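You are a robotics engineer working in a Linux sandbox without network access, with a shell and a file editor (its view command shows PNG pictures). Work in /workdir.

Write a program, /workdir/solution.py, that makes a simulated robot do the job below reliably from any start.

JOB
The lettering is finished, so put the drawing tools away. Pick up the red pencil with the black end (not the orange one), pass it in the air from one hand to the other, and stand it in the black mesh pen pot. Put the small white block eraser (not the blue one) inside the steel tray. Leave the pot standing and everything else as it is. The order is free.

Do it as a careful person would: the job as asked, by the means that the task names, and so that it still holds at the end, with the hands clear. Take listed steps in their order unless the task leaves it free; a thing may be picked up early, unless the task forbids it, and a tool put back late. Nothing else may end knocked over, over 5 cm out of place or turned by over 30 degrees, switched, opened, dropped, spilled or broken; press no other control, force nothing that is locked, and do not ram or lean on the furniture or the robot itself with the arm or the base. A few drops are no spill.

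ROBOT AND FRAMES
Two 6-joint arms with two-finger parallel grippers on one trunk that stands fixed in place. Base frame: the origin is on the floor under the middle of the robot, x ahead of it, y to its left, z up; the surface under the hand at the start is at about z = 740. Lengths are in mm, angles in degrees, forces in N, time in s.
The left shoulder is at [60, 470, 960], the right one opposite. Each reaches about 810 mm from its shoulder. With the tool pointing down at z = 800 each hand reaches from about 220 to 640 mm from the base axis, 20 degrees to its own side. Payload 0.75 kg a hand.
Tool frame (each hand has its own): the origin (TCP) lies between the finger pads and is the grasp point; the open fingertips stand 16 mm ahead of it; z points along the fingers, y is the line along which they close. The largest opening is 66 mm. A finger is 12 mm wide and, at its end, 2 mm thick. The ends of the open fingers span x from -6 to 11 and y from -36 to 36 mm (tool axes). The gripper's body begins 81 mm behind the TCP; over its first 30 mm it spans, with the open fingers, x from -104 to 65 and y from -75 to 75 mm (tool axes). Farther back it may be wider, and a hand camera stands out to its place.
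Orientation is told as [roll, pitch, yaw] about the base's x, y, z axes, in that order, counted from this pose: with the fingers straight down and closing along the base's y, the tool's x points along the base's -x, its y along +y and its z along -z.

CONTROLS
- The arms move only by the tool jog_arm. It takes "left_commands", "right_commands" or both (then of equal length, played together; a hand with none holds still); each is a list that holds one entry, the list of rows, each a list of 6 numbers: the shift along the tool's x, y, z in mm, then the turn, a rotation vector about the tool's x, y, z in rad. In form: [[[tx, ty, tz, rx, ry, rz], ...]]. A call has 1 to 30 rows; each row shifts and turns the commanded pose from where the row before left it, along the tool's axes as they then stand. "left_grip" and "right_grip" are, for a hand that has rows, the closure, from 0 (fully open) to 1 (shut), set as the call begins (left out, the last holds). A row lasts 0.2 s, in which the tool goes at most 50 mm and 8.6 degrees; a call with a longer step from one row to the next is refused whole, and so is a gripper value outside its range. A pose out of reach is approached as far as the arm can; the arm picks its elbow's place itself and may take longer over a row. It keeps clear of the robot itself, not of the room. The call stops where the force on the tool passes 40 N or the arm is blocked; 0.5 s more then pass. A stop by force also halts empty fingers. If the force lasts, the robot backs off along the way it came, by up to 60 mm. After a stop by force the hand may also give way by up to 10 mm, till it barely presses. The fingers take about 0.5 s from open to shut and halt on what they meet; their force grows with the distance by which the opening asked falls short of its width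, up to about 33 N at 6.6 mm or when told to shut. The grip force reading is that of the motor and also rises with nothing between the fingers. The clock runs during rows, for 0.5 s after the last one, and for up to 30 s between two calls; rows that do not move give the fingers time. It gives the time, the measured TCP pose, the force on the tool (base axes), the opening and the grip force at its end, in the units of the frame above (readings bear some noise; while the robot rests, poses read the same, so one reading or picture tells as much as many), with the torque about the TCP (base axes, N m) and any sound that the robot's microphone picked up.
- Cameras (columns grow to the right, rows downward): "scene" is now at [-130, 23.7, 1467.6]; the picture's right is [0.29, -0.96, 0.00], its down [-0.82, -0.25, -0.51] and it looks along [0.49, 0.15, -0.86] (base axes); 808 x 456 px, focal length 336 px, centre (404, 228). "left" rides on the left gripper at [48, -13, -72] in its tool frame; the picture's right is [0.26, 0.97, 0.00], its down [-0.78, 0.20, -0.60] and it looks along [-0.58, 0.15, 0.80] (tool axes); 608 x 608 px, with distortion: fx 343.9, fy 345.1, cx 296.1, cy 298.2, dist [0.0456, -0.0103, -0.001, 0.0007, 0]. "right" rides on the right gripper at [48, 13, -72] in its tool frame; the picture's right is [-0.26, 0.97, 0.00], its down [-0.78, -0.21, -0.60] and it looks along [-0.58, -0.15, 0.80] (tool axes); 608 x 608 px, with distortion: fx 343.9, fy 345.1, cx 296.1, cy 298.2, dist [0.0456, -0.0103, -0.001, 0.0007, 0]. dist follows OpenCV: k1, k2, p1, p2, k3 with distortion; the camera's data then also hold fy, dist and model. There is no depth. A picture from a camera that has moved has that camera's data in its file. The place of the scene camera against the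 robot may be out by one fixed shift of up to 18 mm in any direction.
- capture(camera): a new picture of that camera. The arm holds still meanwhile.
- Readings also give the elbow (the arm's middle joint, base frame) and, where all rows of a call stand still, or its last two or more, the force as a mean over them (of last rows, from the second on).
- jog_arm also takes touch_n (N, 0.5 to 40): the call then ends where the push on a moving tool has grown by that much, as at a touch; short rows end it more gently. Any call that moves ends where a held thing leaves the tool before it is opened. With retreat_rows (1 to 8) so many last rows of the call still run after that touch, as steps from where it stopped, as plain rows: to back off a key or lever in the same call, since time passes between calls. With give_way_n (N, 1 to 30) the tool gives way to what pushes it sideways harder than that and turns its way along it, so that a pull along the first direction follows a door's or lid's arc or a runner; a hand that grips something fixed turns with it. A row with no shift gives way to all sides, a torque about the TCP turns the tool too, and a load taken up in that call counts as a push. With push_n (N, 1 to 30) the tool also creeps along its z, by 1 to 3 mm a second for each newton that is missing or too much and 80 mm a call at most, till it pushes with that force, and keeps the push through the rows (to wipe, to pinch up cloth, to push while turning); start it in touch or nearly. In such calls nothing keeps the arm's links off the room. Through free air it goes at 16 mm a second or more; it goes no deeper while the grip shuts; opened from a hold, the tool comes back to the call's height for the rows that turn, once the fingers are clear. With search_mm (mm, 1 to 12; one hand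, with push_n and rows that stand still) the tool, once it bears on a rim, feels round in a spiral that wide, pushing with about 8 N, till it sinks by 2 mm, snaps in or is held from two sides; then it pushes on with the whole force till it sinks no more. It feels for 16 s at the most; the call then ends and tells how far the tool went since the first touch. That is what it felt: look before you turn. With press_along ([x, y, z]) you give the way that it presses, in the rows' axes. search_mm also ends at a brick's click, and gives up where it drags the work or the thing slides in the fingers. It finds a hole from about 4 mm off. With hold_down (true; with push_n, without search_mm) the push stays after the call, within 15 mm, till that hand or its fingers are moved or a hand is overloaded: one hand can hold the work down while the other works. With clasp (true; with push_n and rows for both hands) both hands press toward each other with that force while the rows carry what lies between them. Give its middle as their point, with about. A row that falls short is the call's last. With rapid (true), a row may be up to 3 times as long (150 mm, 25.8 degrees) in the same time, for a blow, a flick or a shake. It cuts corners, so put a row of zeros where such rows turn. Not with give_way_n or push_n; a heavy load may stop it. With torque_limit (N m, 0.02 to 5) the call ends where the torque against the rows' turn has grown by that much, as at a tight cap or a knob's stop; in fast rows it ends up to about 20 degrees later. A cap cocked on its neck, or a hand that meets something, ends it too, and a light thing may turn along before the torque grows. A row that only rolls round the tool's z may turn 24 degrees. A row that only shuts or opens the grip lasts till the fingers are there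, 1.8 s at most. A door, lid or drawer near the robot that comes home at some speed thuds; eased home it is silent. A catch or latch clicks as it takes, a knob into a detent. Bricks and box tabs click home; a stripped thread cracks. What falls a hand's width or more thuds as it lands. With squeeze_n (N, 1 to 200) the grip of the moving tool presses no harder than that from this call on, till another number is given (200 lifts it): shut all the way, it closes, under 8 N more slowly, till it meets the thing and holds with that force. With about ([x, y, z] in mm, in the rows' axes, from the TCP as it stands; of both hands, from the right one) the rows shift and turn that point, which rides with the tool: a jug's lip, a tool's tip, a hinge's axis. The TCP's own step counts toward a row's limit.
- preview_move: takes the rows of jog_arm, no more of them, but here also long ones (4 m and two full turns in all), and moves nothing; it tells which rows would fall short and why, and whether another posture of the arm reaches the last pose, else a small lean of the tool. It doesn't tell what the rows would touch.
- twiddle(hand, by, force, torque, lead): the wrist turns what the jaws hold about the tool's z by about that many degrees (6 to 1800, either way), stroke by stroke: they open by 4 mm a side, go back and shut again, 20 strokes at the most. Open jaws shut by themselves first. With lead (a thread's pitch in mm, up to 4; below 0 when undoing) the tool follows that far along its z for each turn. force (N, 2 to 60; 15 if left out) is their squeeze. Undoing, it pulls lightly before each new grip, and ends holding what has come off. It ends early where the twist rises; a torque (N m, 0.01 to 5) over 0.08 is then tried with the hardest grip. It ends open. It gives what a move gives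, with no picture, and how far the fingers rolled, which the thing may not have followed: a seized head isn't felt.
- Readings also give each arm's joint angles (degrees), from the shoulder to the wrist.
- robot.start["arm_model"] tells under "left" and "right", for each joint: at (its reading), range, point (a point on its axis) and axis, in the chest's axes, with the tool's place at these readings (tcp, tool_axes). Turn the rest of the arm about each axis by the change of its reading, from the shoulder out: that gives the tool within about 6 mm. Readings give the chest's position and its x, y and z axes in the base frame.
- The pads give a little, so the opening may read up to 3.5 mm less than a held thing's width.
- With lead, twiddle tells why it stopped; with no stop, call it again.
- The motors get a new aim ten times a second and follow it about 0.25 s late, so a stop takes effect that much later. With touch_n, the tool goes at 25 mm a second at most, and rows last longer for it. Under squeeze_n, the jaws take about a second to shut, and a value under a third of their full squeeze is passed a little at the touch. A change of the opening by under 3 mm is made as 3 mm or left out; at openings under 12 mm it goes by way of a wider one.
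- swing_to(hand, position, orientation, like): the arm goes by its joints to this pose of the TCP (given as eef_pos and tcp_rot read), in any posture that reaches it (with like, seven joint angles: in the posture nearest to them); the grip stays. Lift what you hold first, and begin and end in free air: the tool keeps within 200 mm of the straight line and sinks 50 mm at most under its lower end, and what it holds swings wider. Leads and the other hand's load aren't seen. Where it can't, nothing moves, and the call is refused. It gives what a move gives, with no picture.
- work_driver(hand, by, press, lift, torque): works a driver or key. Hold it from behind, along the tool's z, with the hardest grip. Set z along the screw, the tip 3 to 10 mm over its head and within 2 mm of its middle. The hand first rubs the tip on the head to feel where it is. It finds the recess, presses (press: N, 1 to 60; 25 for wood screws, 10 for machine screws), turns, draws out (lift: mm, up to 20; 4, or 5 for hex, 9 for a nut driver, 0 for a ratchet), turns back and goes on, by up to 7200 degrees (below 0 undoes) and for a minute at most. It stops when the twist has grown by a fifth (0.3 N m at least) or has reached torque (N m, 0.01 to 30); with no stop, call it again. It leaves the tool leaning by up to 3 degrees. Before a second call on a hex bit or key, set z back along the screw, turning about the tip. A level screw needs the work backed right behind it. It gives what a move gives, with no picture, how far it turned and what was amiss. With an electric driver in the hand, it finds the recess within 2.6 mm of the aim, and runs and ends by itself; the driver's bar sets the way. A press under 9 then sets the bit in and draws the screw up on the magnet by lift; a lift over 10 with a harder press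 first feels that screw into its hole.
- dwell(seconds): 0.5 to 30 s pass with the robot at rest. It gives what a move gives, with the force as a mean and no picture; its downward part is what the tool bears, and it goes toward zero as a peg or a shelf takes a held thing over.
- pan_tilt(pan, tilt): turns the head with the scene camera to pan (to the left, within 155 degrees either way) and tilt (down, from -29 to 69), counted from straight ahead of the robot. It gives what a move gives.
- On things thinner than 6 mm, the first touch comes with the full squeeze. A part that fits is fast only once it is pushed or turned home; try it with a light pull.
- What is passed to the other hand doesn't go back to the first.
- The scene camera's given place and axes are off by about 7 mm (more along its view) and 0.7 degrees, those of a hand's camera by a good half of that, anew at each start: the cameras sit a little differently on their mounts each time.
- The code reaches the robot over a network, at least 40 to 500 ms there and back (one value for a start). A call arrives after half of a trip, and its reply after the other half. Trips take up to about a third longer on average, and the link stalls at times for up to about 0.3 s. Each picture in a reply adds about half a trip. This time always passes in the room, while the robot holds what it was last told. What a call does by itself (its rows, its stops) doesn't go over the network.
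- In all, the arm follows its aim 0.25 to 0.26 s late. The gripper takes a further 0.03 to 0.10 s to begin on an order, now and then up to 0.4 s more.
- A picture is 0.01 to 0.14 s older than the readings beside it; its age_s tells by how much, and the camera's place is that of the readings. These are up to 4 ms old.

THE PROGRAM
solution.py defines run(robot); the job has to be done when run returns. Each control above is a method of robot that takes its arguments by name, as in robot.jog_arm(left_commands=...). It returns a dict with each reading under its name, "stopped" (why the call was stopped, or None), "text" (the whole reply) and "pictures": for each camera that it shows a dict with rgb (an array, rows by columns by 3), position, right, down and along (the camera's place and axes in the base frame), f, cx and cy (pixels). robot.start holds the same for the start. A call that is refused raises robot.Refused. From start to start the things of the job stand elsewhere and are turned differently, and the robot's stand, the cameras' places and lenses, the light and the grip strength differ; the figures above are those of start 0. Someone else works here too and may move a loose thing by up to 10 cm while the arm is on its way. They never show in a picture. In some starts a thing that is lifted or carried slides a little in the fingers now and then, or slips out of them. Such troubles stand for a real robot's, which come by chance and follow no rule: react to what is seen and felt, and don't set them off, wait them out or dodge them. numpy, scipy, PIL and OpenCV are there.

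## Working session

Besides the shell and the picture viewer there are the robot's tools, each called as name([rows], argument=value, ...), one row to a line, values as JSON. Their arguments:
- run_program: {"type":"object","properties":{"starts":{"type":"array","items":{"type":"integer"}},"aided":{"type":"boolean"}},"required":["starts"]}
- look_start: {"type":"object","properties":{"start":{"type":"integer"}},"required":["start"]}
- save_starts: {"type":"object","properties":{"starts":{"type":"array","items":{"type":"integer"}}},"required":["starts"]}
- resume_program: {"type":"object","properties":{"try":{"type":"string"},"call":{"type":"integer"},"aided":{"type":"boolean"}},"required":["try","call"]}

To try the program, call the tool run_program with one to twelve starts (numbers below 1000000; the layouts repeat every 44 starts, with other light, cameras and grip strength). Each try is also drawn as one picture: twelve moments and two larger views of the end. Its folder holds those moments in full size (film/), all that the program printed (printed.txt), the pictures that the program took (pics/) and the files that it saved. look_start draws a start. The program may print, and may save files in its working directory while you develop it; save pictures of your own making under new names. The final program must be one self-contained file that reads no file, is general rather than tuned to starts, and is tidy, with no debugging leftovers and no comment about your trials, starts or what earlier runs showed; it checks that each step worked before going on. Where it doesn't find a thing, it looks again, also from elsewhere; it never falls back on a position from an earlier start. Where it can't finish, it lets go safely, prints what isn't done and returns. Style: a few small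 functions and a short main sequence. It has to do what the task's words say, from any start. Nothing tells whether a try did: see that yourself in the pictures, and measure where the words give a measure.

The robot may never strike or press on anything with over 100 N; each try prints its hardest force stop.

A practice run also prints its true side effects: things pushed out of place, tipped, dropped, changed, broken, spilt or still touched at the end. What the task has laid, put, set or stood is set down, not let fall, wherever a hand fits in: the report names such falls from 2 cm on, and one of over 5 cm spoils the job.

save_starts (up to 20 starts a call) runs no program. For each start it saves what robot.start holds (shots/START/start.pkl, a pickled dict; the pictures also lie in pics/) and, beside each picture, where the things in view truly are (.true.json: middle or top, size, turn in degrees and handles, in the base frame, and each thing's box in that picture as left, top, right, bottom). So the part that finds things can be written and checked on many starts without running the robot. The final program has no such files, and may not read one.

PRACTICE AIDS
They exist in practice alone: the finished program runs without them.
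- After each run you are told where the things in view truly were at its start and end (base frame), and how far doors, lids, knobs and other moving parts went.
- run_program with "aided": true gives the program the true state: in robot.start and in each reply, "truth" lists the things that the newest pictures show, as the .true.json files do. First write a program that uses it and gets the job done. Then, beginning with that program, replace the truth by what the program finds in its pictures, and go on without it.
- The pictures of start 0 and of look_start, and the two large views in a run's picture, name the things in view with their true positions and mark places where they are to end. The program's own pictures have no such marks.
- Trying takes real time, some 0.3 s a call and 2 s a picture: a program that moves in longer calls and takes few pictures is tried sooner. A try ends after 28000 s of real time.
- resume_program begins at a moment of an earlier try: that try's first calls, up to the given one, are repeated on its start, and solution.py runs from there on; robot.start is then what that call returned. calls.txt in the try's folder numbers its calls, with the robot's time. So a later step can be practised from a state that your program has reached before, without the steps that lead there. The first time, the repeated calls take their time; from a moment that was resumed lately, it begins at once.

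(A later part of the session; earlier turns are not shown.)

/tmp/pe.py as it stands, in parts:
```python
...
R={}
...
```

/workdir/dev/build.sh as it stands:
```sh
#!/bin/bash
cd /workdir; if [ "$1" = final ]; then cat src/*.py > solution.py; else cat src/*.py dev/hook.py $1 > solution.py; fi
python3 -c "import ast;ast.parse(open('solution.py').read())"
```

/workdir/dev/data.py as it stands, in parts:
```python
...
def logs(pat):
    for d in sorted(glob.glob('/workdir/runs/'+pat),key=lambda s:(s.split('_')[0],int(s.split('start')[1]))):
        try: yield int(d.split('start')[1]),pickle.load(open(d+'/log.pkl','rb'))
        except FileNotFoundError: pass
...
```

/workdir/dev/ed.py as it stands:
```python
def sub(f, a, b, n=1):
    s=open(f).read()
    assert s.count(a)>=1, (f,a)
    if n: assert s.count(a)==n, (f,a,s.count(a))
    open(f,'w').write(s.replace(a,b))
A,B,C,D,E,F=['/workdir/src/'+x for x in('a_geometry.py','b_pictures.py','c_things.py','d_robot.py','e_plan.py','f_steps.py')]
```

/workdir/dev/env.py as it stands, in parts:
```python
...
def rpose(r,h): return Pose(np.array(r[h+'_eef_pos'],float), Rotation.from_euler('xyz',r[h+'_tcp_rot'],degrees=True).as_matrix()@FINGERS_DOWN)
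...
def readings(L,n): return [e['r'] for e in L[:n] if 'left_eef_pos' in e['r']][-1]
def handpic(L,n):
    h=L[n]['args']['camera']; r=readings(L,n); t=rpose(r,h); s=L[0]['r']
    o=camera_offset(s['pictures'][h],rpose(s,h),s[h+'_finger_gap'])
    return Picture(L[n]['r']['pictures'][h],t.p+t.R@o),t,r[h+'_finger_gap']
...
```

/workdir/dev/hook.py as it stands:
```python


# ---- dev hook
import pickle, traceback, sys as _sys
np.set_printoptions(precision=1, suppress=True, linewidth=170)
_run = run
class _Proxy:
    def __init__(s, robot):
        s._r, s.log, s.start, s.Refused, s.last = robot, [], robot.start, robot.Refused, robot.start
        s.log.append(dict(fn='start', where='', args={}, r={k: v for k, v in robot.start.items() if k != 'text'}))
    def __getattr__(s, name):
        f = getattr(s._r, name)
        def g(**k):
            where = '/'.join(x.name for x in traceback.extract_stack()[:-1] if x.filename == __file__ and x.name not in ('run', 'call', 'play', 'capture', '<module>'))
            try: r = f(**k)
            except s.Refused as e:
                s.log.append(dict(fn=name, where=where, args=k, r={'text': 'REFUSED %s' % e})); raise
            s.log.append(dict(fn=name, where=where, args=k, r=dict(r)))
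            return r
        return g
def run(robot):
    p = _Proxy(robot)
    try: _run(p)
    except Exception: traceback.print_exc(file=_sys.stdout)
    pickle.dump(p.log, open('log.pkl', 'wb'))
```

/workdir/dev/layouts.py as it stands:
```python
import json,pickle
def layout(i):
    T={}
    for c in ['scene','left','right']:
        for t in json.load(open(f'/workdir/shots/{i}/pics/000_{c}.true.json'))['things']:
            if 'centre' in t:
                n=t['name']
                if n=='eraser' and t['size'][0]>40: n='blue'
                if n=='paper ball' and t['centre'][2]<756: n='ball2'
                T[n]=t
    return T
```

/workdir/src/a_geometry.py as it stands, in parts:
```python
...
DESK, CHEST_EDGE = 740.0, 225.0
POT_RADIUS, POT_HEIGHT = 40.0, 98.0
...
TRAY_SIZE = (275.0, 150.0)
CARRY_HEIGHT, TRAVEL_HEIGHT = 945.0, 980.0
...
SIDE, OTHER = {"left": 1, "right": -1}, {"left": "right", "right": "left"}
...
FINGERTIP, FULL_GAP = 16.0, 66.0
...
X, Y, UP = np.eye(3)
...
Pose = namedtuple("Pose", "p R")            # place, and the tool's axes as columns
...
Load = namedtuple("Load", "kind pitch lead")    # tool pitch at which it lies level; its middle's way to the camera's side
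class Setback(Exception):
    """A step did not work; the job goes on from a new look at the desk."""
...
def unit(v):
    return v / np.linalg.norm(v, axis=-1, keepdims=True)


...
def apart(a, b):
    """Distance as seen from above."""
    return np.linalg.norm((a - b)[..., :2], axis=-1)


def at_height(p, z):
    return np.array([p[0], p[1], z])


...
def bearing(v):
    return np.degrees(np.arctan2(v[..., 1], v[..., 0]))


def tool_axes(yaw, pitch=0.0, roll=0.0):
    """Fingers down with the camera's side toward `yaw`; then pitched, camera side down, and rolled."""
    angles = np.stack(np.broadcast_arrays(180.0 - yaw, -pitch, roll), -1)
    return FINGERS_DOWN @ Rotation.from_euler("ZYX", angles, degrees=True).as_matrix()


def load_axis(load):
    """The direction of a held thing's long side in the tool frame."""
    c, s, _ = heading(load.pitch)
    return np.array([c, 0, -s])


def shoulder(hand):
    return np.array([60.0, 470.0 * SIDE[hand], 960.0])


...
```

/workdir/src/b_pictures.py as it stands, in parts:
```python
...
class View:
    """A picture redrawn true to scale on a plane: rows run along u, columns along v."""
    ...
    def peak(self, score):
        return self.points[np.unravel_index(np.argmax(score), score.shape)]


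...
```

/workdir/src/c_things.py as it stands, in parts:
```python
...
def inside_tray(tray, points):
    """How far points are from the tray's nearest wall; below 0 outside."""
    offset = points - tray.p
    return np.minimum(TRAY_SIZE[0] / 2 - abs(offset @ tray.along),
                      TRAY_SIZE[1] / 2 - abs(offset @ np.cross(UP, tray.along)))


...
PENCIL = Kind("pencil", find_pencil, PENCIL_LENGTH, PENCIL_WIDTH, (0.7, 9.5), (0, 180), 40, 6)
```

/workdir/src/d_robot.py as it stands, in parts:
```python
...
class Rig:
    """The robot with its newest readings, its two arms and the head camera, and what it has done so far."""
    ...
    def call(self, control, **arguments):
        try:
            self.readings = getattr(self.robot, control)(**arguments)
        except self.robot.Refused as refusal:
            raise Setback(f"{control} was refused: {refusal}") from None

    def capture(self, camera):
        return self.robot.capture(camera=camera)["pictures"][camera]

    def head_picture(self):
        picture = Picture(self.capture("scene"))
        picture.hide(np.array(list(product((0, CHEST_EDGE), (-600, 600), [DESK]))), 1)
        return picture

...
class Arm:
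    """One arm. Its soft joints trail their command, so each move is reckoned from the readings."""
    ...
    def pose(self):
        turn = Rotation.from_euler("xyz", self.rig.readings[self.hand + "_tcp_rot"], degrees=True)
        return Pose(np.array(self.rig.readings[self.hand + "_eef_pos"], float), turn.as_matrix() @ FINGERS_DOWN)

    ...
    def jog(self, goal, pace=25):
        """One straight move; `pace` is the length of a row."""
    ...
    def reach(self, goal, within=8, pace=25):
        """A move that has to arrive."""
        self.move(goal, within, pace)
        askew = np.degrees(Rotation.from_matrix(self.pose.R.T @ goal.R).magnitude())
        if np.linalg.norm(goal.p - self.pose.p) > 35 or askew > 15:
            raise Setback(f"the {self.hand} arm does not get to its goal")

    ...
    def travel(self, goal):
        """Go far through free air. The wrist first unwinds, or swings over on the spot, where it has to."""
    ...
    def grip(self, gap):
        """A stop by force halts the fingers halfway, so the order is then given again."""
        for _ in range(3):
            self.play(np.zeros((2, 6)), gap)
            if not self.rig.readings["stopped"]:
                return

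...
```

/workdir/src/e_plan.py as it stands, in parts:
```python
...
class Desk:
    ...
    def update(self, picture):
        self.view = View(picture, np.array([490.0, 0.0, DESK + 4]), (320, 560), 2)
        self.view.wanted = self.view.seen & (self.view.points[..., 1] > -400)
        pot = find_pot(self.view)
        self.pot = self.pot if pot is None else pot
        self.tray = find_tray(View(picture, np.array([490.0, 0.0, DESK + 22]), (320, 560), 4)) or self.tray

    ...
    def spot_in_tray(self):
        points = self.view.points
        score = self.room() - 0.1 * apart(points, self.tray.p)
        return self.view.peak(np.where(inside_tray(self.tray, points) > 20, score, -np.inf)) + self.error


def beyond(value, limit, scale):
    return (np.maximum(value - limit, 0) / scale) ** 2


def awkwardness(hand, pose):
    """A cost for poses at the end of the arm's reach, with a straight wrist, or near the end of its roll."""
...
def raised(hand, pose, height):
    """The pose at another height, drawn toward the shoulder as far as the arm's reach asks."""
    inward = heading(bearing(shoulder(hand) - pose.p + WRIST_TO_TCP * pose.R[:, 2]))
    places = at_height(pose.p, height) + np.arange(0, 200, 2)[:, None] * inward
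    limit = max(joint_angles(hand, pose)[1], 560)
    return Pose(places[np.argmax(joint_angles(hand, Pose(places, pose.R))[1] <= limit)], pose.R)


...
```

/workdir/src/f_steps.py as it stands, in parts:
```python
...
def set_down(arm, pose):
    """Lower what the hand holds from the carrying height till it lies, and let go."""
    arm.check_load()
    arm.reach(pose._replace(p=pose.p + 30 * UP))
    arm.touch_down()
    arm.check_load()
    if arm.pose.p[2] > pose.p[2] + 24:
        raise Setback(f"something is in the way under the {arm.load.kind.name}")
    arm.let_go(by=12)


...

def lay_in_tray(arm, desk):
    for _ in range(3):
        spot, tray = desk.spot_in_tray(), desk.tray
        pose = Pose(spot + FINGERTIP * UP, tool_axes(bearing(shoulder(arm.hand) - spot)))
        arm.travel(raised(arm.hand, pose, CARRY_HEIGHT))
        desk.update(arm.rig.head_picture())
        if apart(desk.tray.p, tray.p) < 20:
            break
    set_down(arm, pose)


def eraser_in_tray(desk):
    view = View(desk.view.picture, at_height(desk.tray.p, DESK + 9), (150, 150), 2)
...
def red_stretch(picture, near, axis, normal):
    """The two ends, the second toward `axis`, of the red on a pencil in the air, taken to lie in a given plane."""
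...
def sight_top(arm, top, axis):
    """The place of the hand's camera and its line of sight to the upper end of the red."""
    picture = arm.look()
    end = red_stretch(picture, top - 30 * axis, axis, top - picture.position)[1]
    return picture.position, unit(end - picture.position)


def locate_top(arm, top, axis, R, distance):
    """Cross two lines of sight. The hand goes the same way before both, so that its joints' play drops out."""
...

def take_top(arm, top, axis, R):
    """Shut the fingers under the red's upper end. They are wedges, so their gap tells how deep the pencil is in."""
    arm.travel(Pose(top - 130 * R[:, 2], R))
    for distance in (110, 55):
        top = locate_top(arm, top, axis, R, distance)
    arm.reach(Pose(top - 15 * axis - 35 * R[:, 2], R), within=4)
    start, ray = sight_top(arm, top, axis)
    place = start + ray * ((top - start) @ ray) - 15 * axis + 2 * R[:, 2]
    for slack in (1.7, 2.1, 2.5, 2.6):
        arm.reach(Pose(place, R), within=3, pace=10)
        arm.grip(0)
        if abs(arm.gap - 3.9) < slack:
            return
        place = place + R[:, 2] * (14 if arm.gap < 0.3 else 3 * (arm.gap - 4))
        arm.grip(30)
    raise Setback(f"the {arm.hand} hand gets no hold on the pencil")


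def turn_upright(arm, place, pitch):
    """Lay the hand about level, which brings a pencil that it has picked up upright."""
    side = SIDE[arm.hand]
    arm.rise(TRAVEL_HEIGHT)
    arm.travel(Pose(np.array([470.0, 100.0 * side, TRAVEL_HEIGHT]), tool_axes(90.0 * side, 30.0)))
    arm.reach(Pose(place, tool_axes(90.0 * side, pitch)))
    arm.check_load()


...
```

View /workdir/view/a.png

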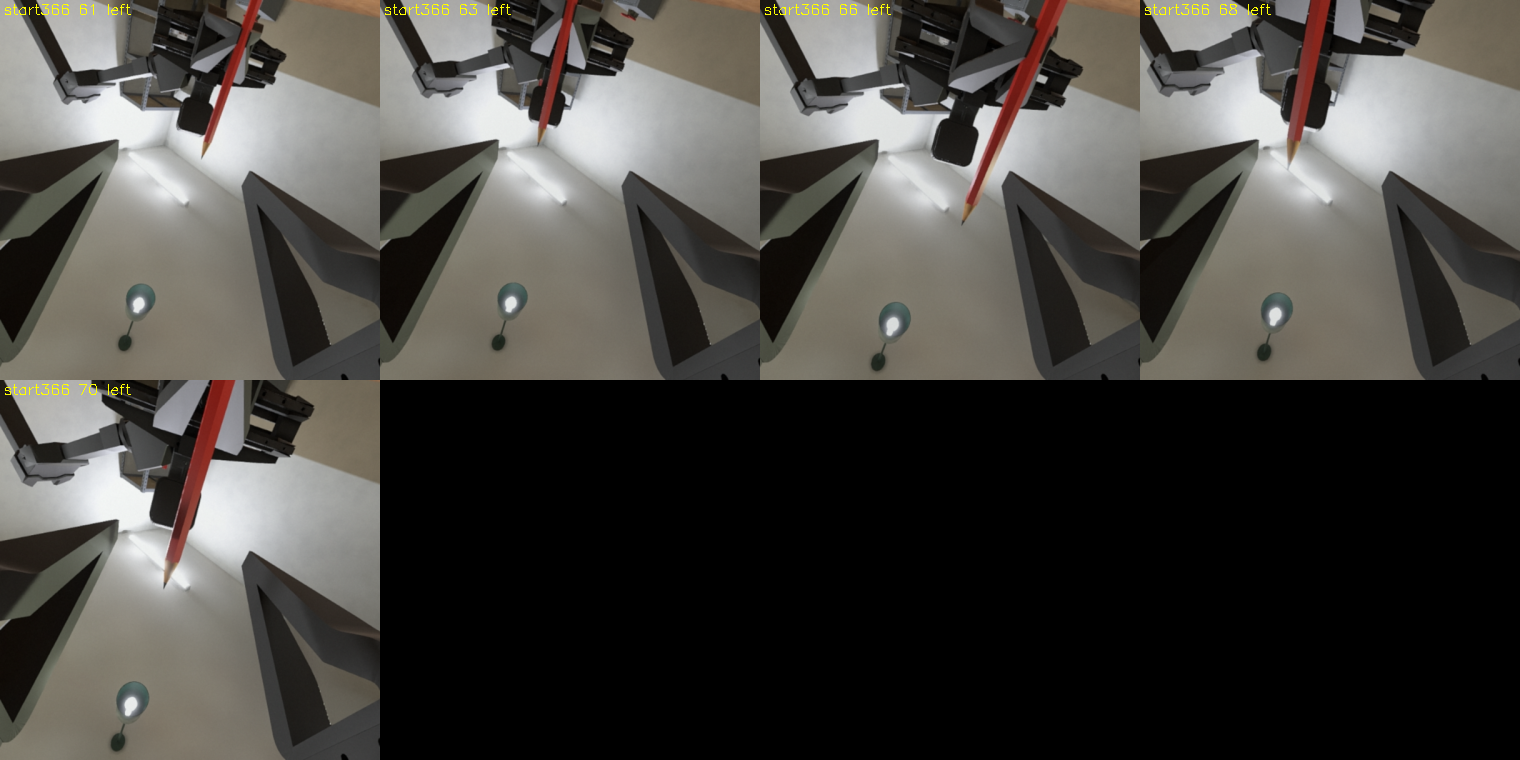

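```bash
cd /workdir && cat dev/data.py | head -20; cat > dev/depth.py <<'E'
exec(open('/workdir/dev/env.py').read())
from multiprocessing import Pool
def one(d):
    L=pickle.load(open(d+'/log.pkl','rb'))
    S=[n for n,e in enumerate(L) if e['fn']=='capture' and 'sight_top' in e['where']][:5]
    if len(S)<5: return
    h=L[S[0]]['args']['camera']; g=OTHER[h]; r=readings(L,S[0]); G=rpose(r,g)
    k=[n for n,e in enumerate(L[:S[0]]) if e['args'].get(g+'_grip')==1 and 'pick_up' in e['where']][-1]
    P=rpose(L[k]['r'],g); load=Load(PENCIL,np.degrees(np.arcsin(-P.R[2,0])),-22)
    axis=-G.R@load_axis(load); top0=G.p+12*G.R[:,2]+(65+22)*axis
    grips=[]
    for n in range(S[-1],len(L)):
        e=L[n]
        if 'take_top' not in e['where']: break
        if e['args'].get(h+'_grip')==1: grips.append((rpose(e['r'],h),e['r'][h+'_finger_gap']))
    z=grips[0][0].R[:,2]
    sights=[];widths=[]
    top=top0
    found=[]
    for j,n in enumerate(S):
        pic,t,_=handpic(L,n)
        try: ends=red_stretch(pic,top-30*axis,axis,top-pic.position)
        except Setback: return
        sights.append((pic.position,unit(ends[1]-pic.position)))
        # apparent width
        al=unit(ends[1]-ends[0]); mid=ends[1]-20*al; ac=unit(np.cross(al,mid-pic.position))
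        v=View(pic,mid,(12,12),.25,al,ac); rr=v.rgb.mean(0); c=(rr[:,0]-rr[:,1])/(rr[:,0]+rr[:,1]+20); 
        w=(c>0.5*(np.percentile(c,88)+np.median(np.r_[c[:8],c[-8:]]))).sum()*.25
        q=mid-pic.position; dist=np.linalg.norm(q-(q@al)*al)
        widths.append((w/dist,pic.position,unit(q-(q@al)*al),al))
        if j in(1,3):
            ac=[np.eye(3)-np.outer(x,x) for _,x in sights[-2:]]
            top=np.linalg.lstsq(sum(ac),sum(a@s for a,(s,_) in zip(ac,sights[-2:])),rcond=None)[0]; found.append(top)
    T,gap=grips[-1]
    true=T.p+(3*(gap-4)-2)*T.R[:,2]
    off=lambda p:(lambda q:(q-(q@axis)*axis)@z)(p-true)
    W=[]
    for a,s,u,al in widths:
        q=true-s; W.append(a*np.linalg.norm(q-(q@axis)*axis))
    return d[-12:],h[0],off(top0),off(found[0]),off(found[1]),[round(x[1],1) for x in grips],L[k]['r'][g+'_finger_gap'],r[g+'_finger_gap'],np.array(W)
D=[d for p in sys.argv[1:] for d in sorted(glob.glob('/workdir/runs/'+p))]
with Pool(2) as P: R=[r for r in P.map(one,D) if r]
for r in R: print(r[0],r[1],'prior %5.1f loc %5.1f %5.1f'%r[2:5],r[5],'giver',r[7],r[8])
A=np.array([r[2:5] for r in R if r[5][-1]>1]); print(len(A),A.mean(0),A.std(0))
W=np.array([r[8] for r in R if r[5][-1]>1]); print(np.median(W,0),W.std(0).round(2)*10)
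E
python3 dev/depth.py '022_*' '025_*' '026_*' '027_*' '028_*' '031_*'
```

```text
import glob,pickle,re,numpy as np
def logs(pat):
    for d in sorted(glob.glob('/workdir/runs/'+pat),key=lambda s:(s.split('_')[0],int(s.split('start')[1]))):
        try: yield int(d.split('start')[1]),pickle.load(open(d+'/log.pkl','rb'))
        except FileNotFoundError: pass
def collected():
    for i,L in logs('006_start[456]'): yield i,L
    for i,L in logs('007_*'): yield i,L
def truth(L):
    T={}
    for e in L[::-1]:
        for t in e['truth'] or []:
            if 'centre' in t and not(t['name']=='eraser' and t['size'][0]>40): T[t['name']]=t
    return T
def mosaic(ims,cols):
    ims=list(ims)
    while len(ims)%cols: ims.append(ims[0]*0)
    return np.vstack([np.hstack(ims[k:k+cols]) for k in range(0,len(ims),cols)])
022_start134 l prior   3.3 loc  -7.8  -5.1 [5.6] giver 7.0 [4.9 7.1 4.8 7.4 5.5]
022_start137 l prior   1.4 loc  -9.6  -6.7 [6.8, 2.8] giver 6.5 [5.7 7.2 5.1 6.7 5.8]
022_start139 l prior   4.2 loc  -1.9  -1.8 [4.0] giver 6.2 [7.4 9.  7.4 8.4 8.1]
022_start141 l prior   9.5 loc -11.5  -8.0 [6.2, 4.3] giver 7.1 [5.2 6.4 5.1 7.1 6.2]
022_start143 l prior  -0.3 loc  -8.1  -5.5 [5.2] giver 6.9 [4.4 6.2 4.5 6.7 5.8]
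022_start144 l prior -15.6 loc  12.0  10.2 [1.6, 3.4] giver 6.8 [4.6 6.5 7.1 6.6 5. ]
022_start147 l prior  -6.0 loc  -0.7   0.6 [3.5] giver 5.9 [6.8 9.  5.5 8.3 8.2]
022_start148 l prior -21.3 loc  15.9   8.5 [1.7, 4.0] giver 6.3 [5.4 7.5 4.3 7.1 6.5]
022_start149 l prior -10.5 loc   4.4  -1.2 [4.0] giver 6.8 [7.2 6.4 7.3 8.9 8.1]
022_start155 l prior  -7.9 loc  -2.7   0.5 [3.6] giver 6.8 [4.9 7.3 4.4 6.9 5.2]
022_start156 l prior  -3.6 loc  -8.7   4.9 [2.4] giver 6.7 [6.  7.7 4.8 7.2 5.5]
022_start157 l prior  12.0 loc -11.3  -3.5 [5.2] giver 6.6 [4.9 4.2 7.1 9.8 7.5]
025_start176 l prior  -4.3 loc  12.5   7.4 [2.1, 3.9] giver 6.0 [7.  6.9 5.3 7.  7. ]
025_start177 l prior   9.0 loc  11.3  16.7 [0.6, 3.1] giver 5.9 [7.2 6.6 4.7 6.8 6.3]
025_start179 l prior   1.1 loc  -6.7  -5.7 [5.8, 5.1] giver 7.1 [6.  6.4 5.  7.4 6. ]
025_start180 l prior  -7.6 loc  -2.9   2.4 [2.9] giver 6.8 [4.7 5.7 6.7 5.9 4.9]
025_start185 l prior   8.1 loc -13.0 -10.7 [7.0, 5.3] giver 6.7 [5.  6.  4.9 6.9 5.8]
025_start189 l prior -23.2 loc   5.8   5.8 [2.0, 3.6] giver 6.0 [6.6 7.  6.7 6.9 6.9]
025_start192 l prior -28.7 loc  15.1   3.2 [2.5] giver 6.8 [7.1 5.5 6.9 6.  4.6]
025_start194 l prior  17.9 loc -14.0 -14.8 [7.0, 6.4, 3.9] giver 7.0 [5.2 4.3 5.5 7.5 6.5]
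025_start195 l prior   0.9 loc  -5.0  -5.5 [6.2, 3.9] giver 6.2 [6.5 6.5 6.7 6.8 6.8]
025_start201 l prior  11.7 loc  -4.8  -0.1 [4.6] giver 6.1 [8.7 6.6 6.5 8.5 7.3]
025_start203 l prior  39.7 loc -18.0  -6.9 [6.3, 4.6] giver 6.0 [7.  7.  7.1 6.9 6.9]
025_start208 l prior  20.6 loc  -6.3  -5.3 [6.2, 4.6] giver 6.9 [5.1 3.8 4.4 6.3 4.2]
026_start222 l prior   5.9 loc  -1.7  -1.0 [4.3] giver 6.0 [7.5 9.  7.4 8.6 8.1]
026_start223 l prior   3.1 loc  -5.6  -3.0 [4.3] giver 5.9 [5.  8.  7.2 8.4 8.5]
026_start236 l prior -28.2 loc  11.9   4.1 [2.3] giver 6.8 [7.  6.  7.1 6.4 5.3]
026_start238 l prior  20.2 loc -11.5 -12.9 [6.8, 6.0, 3.4] giver 6.8 [4.7 7.1 4.9 7.1 6.4]
026_start241 l prior  -2.2 loc  -1.9  -3.2 [4.0] giver 5.9 [6.7 6.8 7.1 7.1 7.2]
026_start246 l prior   7.1 loc  -3.0  -1.6 [3.9] giver 5.9 [7.  7.4 7.6 8.4 7.4]
026_start248 r prior  -7.8 loc  -4.1  -0.3 [3.8] giver 4.9 [8.9 7.6 8.5 4.9 6.3]
026_start249 l prior   8.1 loc -21.3 -18.4 [5.9, 6.2, 6.2] giver 5.9 [5.6 6.8 6.8 7.3 6.9]
026_start250 r prior  14.3 loc  -5.4  -6.6 [6.6, 4.3] giver 6.6 [5.5 5.4 6.3 6.7 7.4]
026_start251 l prior -19.1 loc   6.8   2.3 [3.5] giver 6.8 [6.7 5.2 6.9 6.6 4.9]
026_start254 l prior   2.8 loc -17.2 -16.5 [7.6, 5.0] giver 6.8 [4.8 6.1 5.3 7.4 6.9]
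026_start255 l prior  -1.1 loc  -8.0  -3.8 [4.5] giver 5.9 [5.9 7.2 7.4 8.3 7.2]
027_start222 l prior   7.8 loc  -0.6  -1.0 [4.3] giver 6.0 [7.4 8.9 6.6 8.8 8.3]
027_start265 l prior  11.0 loc   1.5   4.2 [2.8] giver 6.0 [7.4 7.3 6.3 7.4 6.8]
027_start266 l prior   4.5 loc  -7.1  -3.8 [5.2] giver 6.8 [ 7.3  9.5  7.1 10.   8.3]
027_start289 l prior  13.7 loc  -2.7  -1.4 [4.2] giver 6.8 [3.7 6.3 3.9 5.1 3.8]
028_start310 l prior   6.6 loc  -2.8  -1.0 [4.3] giver 6.1 [7.  8.4 6.9 8.2 7.8]
028_start319 l prior  -3.2 loc  -7.8  -2.8 [4.2] giver 6.8 [6.8 9.9 7.4 7.2 9. ]
028_start333 l prior   9.7 loc -14.3  -7.1 [6.9, 4.1] giver 6.8 [3.8 3.8 4.7 7.2 4.3]
028_start338 r prior  13.1 loc  -5.9  -7.7 [5.9, 4.3] giver 5.9 [6.7 7.3 4.4 7.5 7.2]
031_start357 l prior  -0.8 loc  -4.7  -3.1 [4.2] giver 7.0 [6.7 5.8 7.  6.  5.1]
031_start358 l prior  11.3 loc  -0.0   2.6 [3.1] giver 6.1 [8.5 8.  6.5 8.  7.3]
031_start360 l prior  10.8 loc  -7.0  -7.0 [4.6] giver 5.9 [8.4 8.2 8.5 8.7 8.7]
031_start362 l prior   5.2 loc   3.0   2.0 [3.6] giver 6.1 [6.9 6.8 6.4 7.1 7.1]
031_start364 l prior -17.7 loc  11.3   9.7 [1.6, 3.9] giver 6.9 [4.6 6.8 6.7 6.4 4.8]
031_start366 l prior -54.5 loc -23.3 -26.5 [0.0, 0.0, 0.0, 0.0] giver 6.1 [ 8.5 11.1  5.3 10.7  9.6]
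031_start367 l prior -10.3 loc  -3.0  -2.5 [4.3] giver 6.7 [4.5 6.8 4.6 6.9 6.4]
031_start369 l prior -10.3 loc   2.8  -5.1 [4.2] giver 6.8 [6.9 5.5 7.1 6.6 5.5]
031_start372 l prior   4.1 loc  -3.0  -3.8 [4.4] giver 6.9 [4.6 7.6 4.6 7.2 6.2]
031_start375 l prior  -7.9 loc  -2.5   2.2 [3.5] giver 6.7 [4.7 7.3 4.6 6.6 4.9]
031_start376 l prior  -4.2 loc  -5.6   1.0 [3.6] giver 7.0 [5.7 7.9 4.7 7.3 5.2]
031_start385 l prior   4.9 loc  -2.1   1.2 [3.8] giver 6.7 [5.9 7.8 4.6 7.1 4.2]
55 [ 1.1 -3.  -1.9] [12.6  8.2  6.5]
[6.  6.9 6.5 7.1 6.5] [12.5 13.  12.2  9.9 12.9]
```

```bash
cd /workdir && cat > dev/x5.py <<'E'


def _run(robot):
    rig = Rig.__new__(Rig); rig.robot, rig.readings = robot, robot.start
    arm = Arm.__new__(Arm); arm.rig, arm.hand, arm.load = rig, 'left', None
    ims = []
    def show():
        ims.append(cv2.resize(np.asarray(robot.capture(camera='left')['pictures']['left']['rgb']), (400, 400)))
        ims.append(cv2.resize(np.asarray(robot.capture(camera='right')['pictures']['right']['rgb']), (400, 400)))
        ims.append(cv2.resize(np.asarray(robot.capture(camera='scene')['pictures']['scene']['rgb'])[100:200, 355:455], (400, 400), interpolation=cv2.INTER_CUBIC))
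    show()
    P = arm.pose
    for d in (-10, -20, -30):
        arm.grip(30); arm.reach(Pose(P.p + d * P.R[:, 2] + 0.5 * d * UP, P.R), within=3, pace=10); arm.grip(0); print(d, arm.pose.p, arm.gap)
    cv2.imwrite('mine.png', np.hstack(ims)[:, :, ::-1])
E
dev/build.sh dev/x5.py; sed -n 72,75p runs/031_start366/calls.txt
```

```text
72 111.5 s jog_arm
73 112.9 s jog_arm
74 114.1 s jog_arm
75 115.1 s jog_arm
```

resume_program(try="031_start366", call=73)

```text
start 366: the program ran to its end; ended at 126 s after 15 calls; force stops 0; side effects: pencil is still touched; picture: runs/032_start366/film.png
truly, at the start (base frame, mm): HB pencil middle [563.0, -213.0, 744.0], turned 163.0 degrees; pen pot top [376.0, -86.0, 744.0], turned 100.0 degrees; eraser middle [473.0, 12.0, 745.0], turned 165.0 degrees; steel tray top [395.0, 288.0, 744.0], turned -166.0 degrees; pen pot middle [376.0, -86.0, 789.0], turned 100.0 degrees; paper ball middle [438.0, -296.0, 757.0]; sponge middle [339.0, -382.0, 756.0]; steel tray middle [395.0, 288.0, 753.0], turned -166.0 degrees; pot sharpener middle [462.0, 302.0, 760.0], turned -135.0 degrees; practice sheet middle [523.0, -424.0, 740.0], its own corners [[544.0, -297.0, 740.0], [396.0, -445.0, 740.0], [501.0, -550.0, 740.0], [649.0, -402.0, 740.0]], 100% lying open; paper ball middle [312.0, -481.0, 755.0]; ruler middle [540.0, 350.0, 764.0], turned -112.0 degrees
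truly, at the end (base frame, mm): HB pencil middle [505.0, 16.0, 975.0], turned -98.0 degrees; eraser middle [385.0, 299.0, 749.0], turned 157.0 degrees; steel tray top [395.0, 288.0, 744.0], turned -166.0 degrees; pen pot middle [376.0, -86.0, 789.0], turned 100.0 degrees; pot sharpener middle [462.0, 302.0, 760.0], turned -135.0 degrees; paper ball middle [438.0, -296.0, 757.0]; steel tray middle [395.0, 288.0, 753.0], turned -166.0 degrees; ruler middle [540.0, 350.0, 764.0], turned -111.0 degrees
truly, parts that move: sharpener crank turns from 0 (shut) to 360 (open) degrees: 0 at the start, 0 to 0 on the way, 0 at the end; shavings drawer slides from 0 (shut) to 46 (open) mm: 0 at the start, 0 to 0 on the way, 0 at the end
-10 [ 511.9    1.4 1021.6] 0.9
-20 [ 511.3    8.8 1017.8] 2.6
-30 [ 511.8   20.2 1015. ] 6.1
```

View /workdir/runs/032_start366/mine.png

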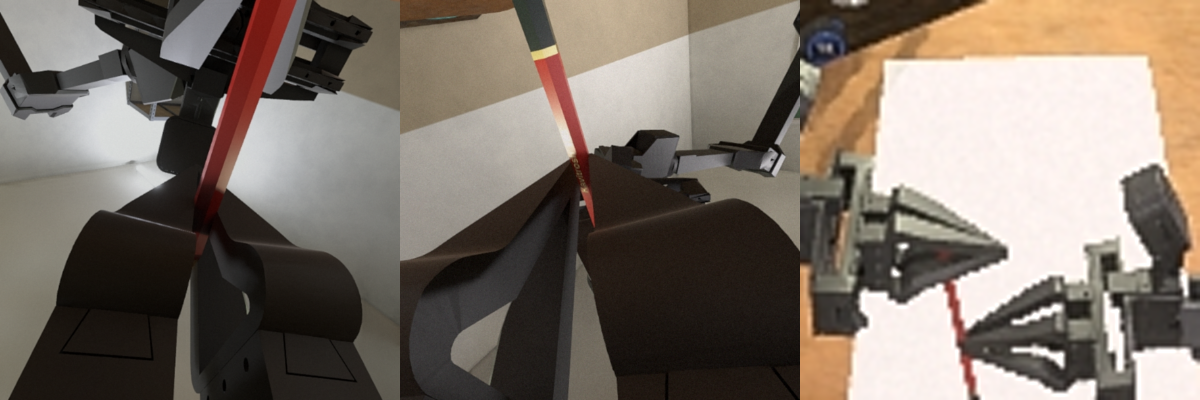

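```bash
cd /workdir && cat >> dev/depth.py <<'E'
A=np.vstack([A,[-5,26,23]])
for w in ([0,0,1],[.2,0,.8],[.3,0,.7],[.4,0,.6],[.3,.2,.5],[.35,.35,.3],[.33,.33,.34]):
    e=A@w; print('W',w,e.mean().round(1),e.std().round(1),e.min().round(1),e.max().round(1))
E
python3 dev/depth.py '022_*' '025_*' '026_*' '027_*' '028_*' '031_*' | grep ^W
```

```text
W [0, 0, 1] -1.5 7.2 -18.4 23.0
W [0.2, 0, 0.8] -1.0 5.0 -13.1 17.4
W [0.3, 0, 0.7] -0.7 4.6 -10.7 14.6
W [0.4, 0, 0.6] -0.5 4.8 -9.6 13.7
W [0.3, 0.2, 0.5] -0.9 4.5 -11.0 15.2
W [0.35, 0.35, 0.3] -1.0 4.3 -10.1 14.2
W [0.33, 0.33, 0.34] -1.0 4.4 -10.6 14.8
```

```bash
cd /workdir && cat > /tmp/e.py <<'E'
exec(open('/workdir/dev/ed.py').read())
s=open(F).read(); a=s.index('def take_top'); b=s.index('def turn_upright')
open(F,'w').write(s[:a]+'''def take_top(arm, top, axis, R):
    """Shut the fingers under the red's upper end. They are wedges, so their gap tells how deep the pencil is in."""
    ahead, tops = unit(R[:, 2] - (R[:, 2] @ axis) * axis), [top]
    arm.travel(Pose(top - 130 * R[:, 2], R))
    for distance in (110, 55):
        tops.append(locate_top(arm, tops[-1], axis, R, distance))
    top = tops[-1] + ((np.mean(tops, 0) - tops[-1]) @ ahead) * ahead
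    arm.reach(Pose(top - 15 * axis - 35 * R[:, 2], R), within=4)
    start, ray = sight_top(arm, top, axis)
    depth, blind_steps = (top - start) @ ahead, [-20, 40, -60, 80, 0]   # shut on nothing: too deep, or not deep enough
    for slack in (1.7, 2.1, 2.5, 2.6, 2.6):
        arm.reach(Pose(start + depth / (ray @ ahead) * ray - 15 * axis + 2 * R[:, 2], R), within=3, pace=10)
        arm.grip(0)
        if abs(arm.gap - 3.9) < slack:
            return
        depth += 3 * (arm.gap - 4) if arm.gap > 0.3 else blind_steps.pop(0)
        arm.grip(30)
    raise Setback(f"the {arm.hand} hand gets no hold on the pencil")


'''+s[b:])
E
python3 /tmp/e.py; cat > dev/x5.py <<'E'


def _run(robot):
    rig = Rig.__new__(Rig); rig.robot, rig.readings = robot, robot.start
    arm = Arm.__new__(Arm); arm.rig, arm.hand, arm.load = rig, 'left', None
    ims = []
    def show():
        r = robot.capture(camera='left')
        ims.append(cv2.resize(np.asarray(r['pictures']['left']['rgb'])[130:430, 150:450], (300, 300)))
        print(rig.readings['time'], arm.pose.p, arm.gap, [(x['centre'], x.get('size')) for x in r['truth'] if x['name'] == 'eraser' and 'centre' in x])
    show()
    P = arm.pose; G = Pose(np.array([349., 252, 945]), tool_axes(143.0)); turn = Rotation.from_matrix(P.R.T @ G.R).as_rotvec()
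    try:
        for k in (0.25, 0.5, 0.75, 1):
            arm.jog(Pose(P.p + k * (G.p - P.p), P.R @ Rotation.from_rotvec(k * turn).as_matrix()), pace=15); show()
    except Setback as e: print(e); show()
    cv2.imwrite('mine.png', np.hstack(ims)[:, :, ::-1])
E
dev/build.sh dev/x5.py
```

```text
(no output)
```

resume_program(try="031_start358", call=21, aided=true)

```text
start 358: the program ran to its end; ended at 55 s after 9 calls; force stops 0; side effects: eraser is still touched; picture: runs/033_start358/film.png
truly, at the start (base frame, mm): HB pencil middle [578.0, -168.0, 744.0], turned -71.0 degrees; pen pot top [409.0, -43.0, 744.0], turned 104.0 degrees; eraser middle [495.0, -10.0, 745.0], turned 158.0 degrees; steel tray top [360.0, 253.0, 744.0], turned -166.0 degrees; pen pot middle [409.0, -43.0, 789.0], turned 104.0 degrees; pot sharpener middle [426.0, 267.0, 760.0], turned -135.0 degrees; steel tray middle [360.0, 253.0, 753.0], turned -166.0 degrees; ruler middle [505.0, 315.0, 764.0], turned -112.0 degrees; paper ball middle [403.0, -332.0, 757.0]; sponge middle [304.0, -417.0, 756.0]; practice sheet middle [487.0, -459.0, 740.0], its own corners [[509.0, -332.0, 740.0], [361.0, -481.0, 740.0], [465.0, -585.0, 740.0], [614.0, -437.0, 740.0]], 100% lying open; paper ball middle [276.0, -516.0, 755.0]
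truly, at the end (base frame, mm): HB pencil middle [578.0, -168.0, 744.0], turned -71.0 degrees; eraser middle [349.0, 251.0, 928.0], turned 55.0 degrees; steel tray top [360.0, 253.0, 744.0], turned -166.0 degrees; steel tray middle [360.0, 253.0, 753.0], turned -166.0 degrees; pot sharpener middle [426.0, 267.0, 760.0], turned -135.0 degrees; sponge middle [304.0, -417.0, 756.0]; paper ball middle [276.0, -516.0, 755.0]; ruler middle [505.0, 315.0, 764.0], turned -112.0 degrees; paper ball middle [403.0, -332.0, 757.0]; practice sheet middle [487.0, -459.0, 740.0], its own corners [[509.0, -332.0, 740.0], [361.0, -481.0, 740.0], [465.0, -585.0, 740.0], [614.0, -437.0, 740.0]], 100% lying open; shavings drawer middle [379.0, -675.0, 763.0], slid to 0.0 (shut 0.0, open 46.0); pen pot middle [409.0, -43.0, 789.0], turned 104.0 degrees; sharpener crank middle [337.0, -724.0, 801.0], turned to 0.0 degrees (shut 0.0, open 360.0); 2B pencil middle [622.0, -509.0, 744.0], turned -131.0 degrees; 4B pencil middle [649.0, -522.0, 744.0], turned -137.0 degrees
truly, parts that move: shavings drawer slides from 0 (shut) to 46 (open) mm: 0 at the start, 0 to 0 on the way, 0 at the end; sharpener crank turns from 0 (shut) to 360 (open) degrees: 0 at the start, 0 to 0 on the way, 0 at the end
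43.4 [469.7   9.3 909.7] 29.6 [([472.0, 5.0, 903.0], [32.0, 20.0, 11.0])]
45.9 [442.1  65.2 926.2] 29.6 [([443.0, 62.0, 918.0], [32.0, 20.0, 11.0])]
48.5 [409.4 130.4 929.7] 28.9 [([409.0, 127.0, 918.0], [32.0, 20.0, 11.0])]
51.2 [379.3 192.5 938.2] 28.6 [([378.0, 189.0, 923.0], [32.0, 20.0, 11.0])]
53.8 [350.  253.6 946.5] 28.6 [([349.0, 251.0, 928.0], [32.0, 20.0, 11.0])]
```

View /workdir/runs/033_start358/mine.png

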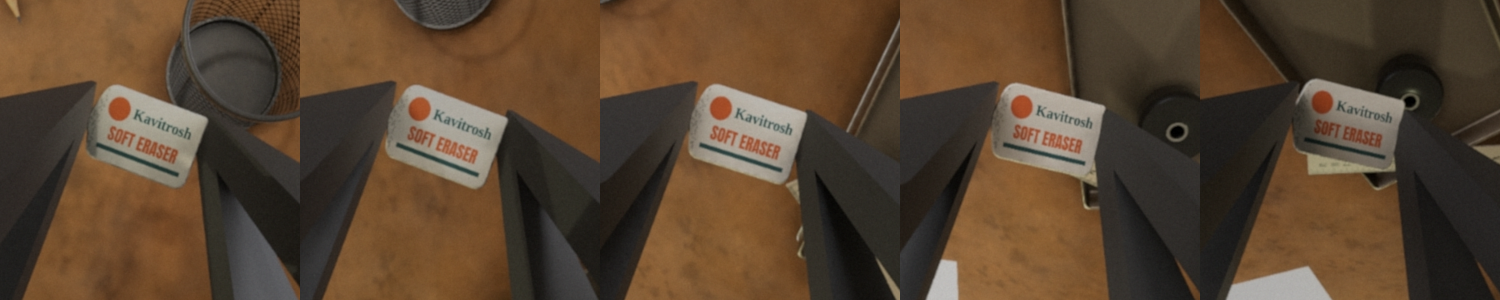

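```bash
cd /workdir && python3 - <<'E'
s=open('dev/x5.py').read(); a=s.index('    P = arm.pose; G'); b=s.index("    cv2.imwrite")
open('dev/x6.py','w').write(s[:a]+"    for k in range(4):\n        rig.call('dwell', seconds=3); show()\n"+s[b:])
E
dev/build.sh dev/x6.py; cat > dev/creep.py <<'E'
exec(open('/workdir/dev/env.py').read())
for pat in sys.argv[1:]:
  for i,L in logs(pat):
    for k,e in enumerate(L):
        for h in('left','right'):
            if e['args'].get(h+'_grip')==1 and 'pick_up' in e['where'] and e['r'][h+'_finger_gap']>1:
                P=rpose(e['r'],h); G=[]
                for f in L[k:]:
                    if 'let_go' in f['where']: break
                    if h+'_finger_gap' in f['r']: G.append(f['r'][h+'_finger_gap'])
                G=np.array(G); roll=np.degrees(np.arcsin(P.R[2,1]))
                if np.ptp(G)>0.45 or abs(roll)>8: print(i,k,h[0],'E' if 'eraser' in e['where'] else 'P','pitch %.0f roll %.0f'%(np.degrees(np.arcsin(-P.R[2,0])),roll),G[np.r_[True,np.diff(G)!=0]],np.flatnonzero(np.diff(G))+1)
E
python3 dev/creep.py '016_*' '022_*' '025_*' '026_*' '027_*' '028_*' '031_*'
```

```text
57 52 r P pitch 33 roll 1 [7.8 5.9] [1]
58 21 l E pitch 17 roll -6 [18.  17.9 17.7 17.5] [4 5 6]
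58 52 r P pitch 8 roll 1 [6.8 6.6 6.1 6. ] [ 1 18 19]
59 22 l E pitch 45 roll -9 [14.6 14.3 14.2 14. ] [3 5 6]
60 22 r E pitch -20 roll 6 [18.7 18. ] [1]
60 81 r P pitch 4 roll -0 [6.7 6.2] [3]
62 82 r P pitch 0 roll -0 [7.  6.2] [1]
134 20 r E pitch 8 roll 12 [18.2 17.8] [5]
137 53 r P pitch 20 roll -3 [6.8 6.5 6. ] [ 4 21]
139 53 r P pitch 0 roll 0 [6.8 6.2] [3]
141 52 r P pitch 12 roll 0 [7.1 6.2] [21]
147 81 r P pitch -0 roll 0 [6.8 5.9] [1]
148 95 r P pitch 4 roll -0 [6.9 6.3] [2]
156 20 l E pitch 20 roll 0 [28.1 27.1 26.6] [1 3]
176 52 l E pitch 33 roll -12 [28.8 28.5] [5]
189 21 l E pitch 32 roll -10 [18.1 17.7 17.6 17.5] [1 2 5]
194 20 r E pitch -28 roll 11 [31.1] []
194 97 r P pitch 0 roll 0 [7.  6.7 6.2] [21 23]
201 53 r P pitch 8 roll -0 [6.7 6.1] [1]
222 21 r E pitch 5 roll 13 [18.2 18.  17.5] [1 5]
222 80 r P pitch -12 roll 0 [6.7 6. ] [4]
222 152 l P pitch 0 roll -0 [6.7 0. ] [5]
223 82 r P pitch 0 roll -0 [6.6 5.9 6.2] [ 1 18]
238 81 r P pitch 1 roll -0 [6.8 6. ] [20]
246 20 l E pitch 33 roll -10 [17.6 17.4 17.1] [2 3]
246 51 r P pitch 4 roll 3 [6.7 5.9] [4]
248 48 l E pitch 16 roll -0 [29.4 29.  28.7] [1 2]
248 81 r P pitch 0 roll 0 [7.  6.6 0. ] [1 4]
249 21 l E pitch 28 roll 0 [27.7 27.3 26.9] [5 6]
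255 51 r P pitch 12 roll 0 [7.  5.9] [3]
222 22 r E pitch 4 roll 12 [17.5 17.3] [2]
222 82 r P pitch -12 roll 0 [6.7 6. ] [3]
289 54 r P pitch 4 roll -0 [6.8 6.1] [17]
310 21 r E pitch 4 roll 12 [17.4 17.1] [2]
310 80 r P pitch -8 roll 0 [6.7 6.1] [3]
310 137 l P pitch -20 roll -6 [6.7 5.5 5.8] [1 2]
358 20 l E pitch -32 roll -10 [29.6  0. ] [2]
360 51 r P pitch -20 roll 6 [7.  5.9 6.1] [ 1 19]
362 48 l E pitch 8 roll -0 [18.  17.6 17.3] [1 2]
366 51 r P pitch 4 roll 1 [6.7 6.1] [3]
366 188 r P pitch 16 roll -0 [6.7 6.1] [37]
366 258 r P pitch 16 roll -0 [6.7 6.1] [3]
366 328 r P pitch 16 roll -0 [6.7 6.1 5.8] [ 5 39]
366 398 r P pitch 16 roll -0 [6.7 6.1] [4]
366 468 r P pitch 17 roll -0 [6.7 6.1] [2]
366 538 r P pitch 12 roll -0 [6.7 6.1] [3]
366 608 r P pitch 16 roll -0 [6.7 6.1] [4]
366 676 r P pitch 16 roll -0 [6.7 6.1] [40]
```

resume_program(try="031_start358", call=21, aided=true)

```text
start 358: the program ran to its end; ended at 63 s after 9 calls; force stops 0; side effects: eraser is still touched; picture: runs/034_start358/film.png
truly, at the start (base frame, mm): HB pencil middle [578.0, -168.0, 744.0], turned -71.0 degrees; pen pot top [409.0, -43.0, 744.0], turned 104.0 degrees; eraser middle [495.0, -10.0, 745.0], turned 158.0 degrees; steel tray top [360.0, 253.0, 744.0], turned -166.0 degrees; pen pot middle [409.0, -43.0, 789.0], turned 104.0 degrees; pot sharpener middle [426.0, 267.0, 760.0], turned -135.0 degrees; steel tray middle [360.0, 253.0, 753.0], turned -166.0 degrees; ruler middle [505.0, 315.0, 764.0], turned -112.0 degrees; paper ball middle [403.0, -332.0, 757.0]; sponge middle [304.0, -417.0, 756.0]; practice sheet middle [487.0, -459.0, 740.0], its own corners [[509.0, -332.0, 740.0], [361.0, -481.0, 740.0], [465.0, -585.0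, 740.0], [614.0, -437.0, 740.0]], 100% lying open; paper ball middle [276.0, -516.0, 755.0]
truly, at the end (base frame, mm): HB pencil middle [578.0, -168.0, 744.0], turned -71.0 degrees; pen pot top [409.0, -43.0, 744.0], turned 104.0 degrees; eraser middle [473.0, 3.0, 912.0], turned 157.0 degrees; steel tray top [360.0, 253.0, 744.0], turned -166.0 degrees; pen pot middle [409.0, -43.0, 789.0], turned 104.0 degrees; sponge middle [304.0, -417.0, 756.0]; paper ball middle [276.0, -516.0, 755.0]; paper ball middle [403.0, -332.0, 757.0]; pot sharpener middle [426.0, 267.0, 760.0], turned -135.0 degrees; practice sheet middle [487.0, -459.0, 740.0], its own corners [[509.0, -332.0, 740.0], [361.0, -481.0, 740.0], [465.0, -585.0, 740.0], [614.0, -437.0, 740.0]], 100% lying open; steel tray middle [360.0, 253.0, 753.0], turned -166.0 degrees; shavings drawer middle [379.0, -675.0, 763.0], slid to 0.0 (shut 0.0, open 46.0); ruler middle [505.0, 315.0, 764.0], turned -112.0 degrees; sharpener crank middle [337.0, -724.0, 801.0], turned to 0.0 degrees (shut 0.0, open 360.0); 2B pencil middle [622.0, -509.0, 744.0], turned -131.0 degrees; 4B pencil middle [649.0, -522.0, 744.0], turned -137.0 degrees
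truly, parts that move: shavings drawer slides from 0 (shut) to 46 (open) mm: 0 at the start, 0 to 0 on the way, 0 at the end; sharpener crank turns from 0 (shut) to 360 (open) degrees: 0 at the start, 0 to 0 on the way, 0 at the end
43.4 [469.7   9.3 909.7] 29.6 [([472.0, 5.0, 903.0], [32.0, 20.0, 11.0])]
47.9 [470.1   8.7 913.1] 29.6 [([473.0, 4.0, 906.0], [32.0, 20.0, 11.0])]
52.5 [470.4   8.5 915.5] 29.6 [([473.0, 4.0, 908.0], [32.0, 20.0, 11.0])]
57.1 [470.6   8.4 917.3] 29.6 [([473.0, 4.0, 910.0], [32.0, 20.0, 11.0])]
61.8 [470.6   8.  918.8] 29.6 [([473.0, 3.0, 912.0], [32.0, 20.0, 11.0])]
```

```bash
cd /workdir && cat > /tmp/e.py <<'E'
exec(open('/workdir/dev/ed.py').read())
sub(F,'''def lay_in_tray(arm, desk):
    for _ in range(3):
        spot, tray = desk.spot_in_tray(), desk.tray
        pose = Pose(spot + FINGERTIP * UP, tool_axes(bearing(shoulder(arm.hand) - spot)))
        arm.travel(raised(arm.hand, pose, CARRY_HEIGHT))
        desk.update(arm.rig.head_picture())
        if apart(desk.tray.p, tray.p) < 20:
            break
    set_down(arm, pose)
''','''def lay_in_tray(arm, desk):
    """Come down beside the tray and cross its rim low, so that the eraser cannot fall far into it."""
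    for _ in range(3):
        spot, tray = desk.spot_in_tray(), desk.tray
        beside = Pose(at_height(desk.beside_tray(spot), DESK + 95), tool_axes(bearing(shoulder(arm.hand) - spot)))
        arm.travel(raised(arm.hand, beside, CARRY_HEIGHT))
        desk.update(arm.rig.head_picture())
        if apart(desk.tray.p, tray.p) < 20:
            break
    arm.reach(beside, within=5)
    set_down(arm, Pose(spot + FINGERTIP * UP, beside.R))
''')
sub(F,'''"""Lower what the hand holds from the carrying height till it lies, and let go."""''','''"""Lower what the hand holds till it lies, and let go."""''')
sub(E,'''        return self.view.peak(np.where(inside_tray(self.tray, points) > 20, score, -np.inf)) + self.error
''','''        return self.view.peak(np.where(inside_tray(self.tray, points) > 20, score, -np.inf)) + self.error

    def beside_tray(self, spot):
        """The place next to a spot that is just outside the tray's right wall; the spot, if the pot is in the way."""
        out = np.cross(UP, self.tray.along) * -np.sign(self.tray.along[0] or 1)
        place = spot + (TRAY_SIZE[1] / 2 + 25 - (spot - self.error - self.tray.p) @ out) * out
        return place if apart(place, self.pot + self.error) > POT_RADIUS + 70 else spot
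''')
E
python3 /tmp/e.py; dev/build.sh; cat dev/intray.py | head -20
```

```text
exec(open('/workdir/dev/env.py').read())
from multiprocessing import Pool
_bf=best_fit; last=[]
def best_fit(*a):
    r=_bf(*a); last.append(r); return r
J=[]
for pat in ['011_*','012_*','013_*','016_*','017_*','020_*','021_*']:
  for i,L in logs(pat):
    S=[n for n,e in enumerate(L) if e['fn']=='capture' and 'survey' in e['where'] and e['args']['camera']=='scene']
    J+=[('empty',i,S[0],headpic(L,S[0])),('in',i,S[-1],headpic(L,S[-1]))]
def one(j):
    tag,i,n,pic=j; d=Desk(); d.update(pic)
    if d.tray is None: return tag,i,n,-1,-1
    view = View(pic, at_height(d.tray.p, DESK + 9), (150, 150), 2)
    view.wanted = inside_tray(d.tray, view.points) > 10
    last.clear(); find_eraser(view,9); return tag,i,n,last[0][0],last[1][0]
with Pool(2) as P: R=P.map(one,J)
for tag,s in(('empty',-1),('in',1)):
    rs=sorted([r for r in R if r[0]==tag],key=lambda r:s*max(r[3:])); print(tag,len(rs),' '.join('%d/%d:%.2f,%.2f'%r[1:] for r in rs[:10]))
```

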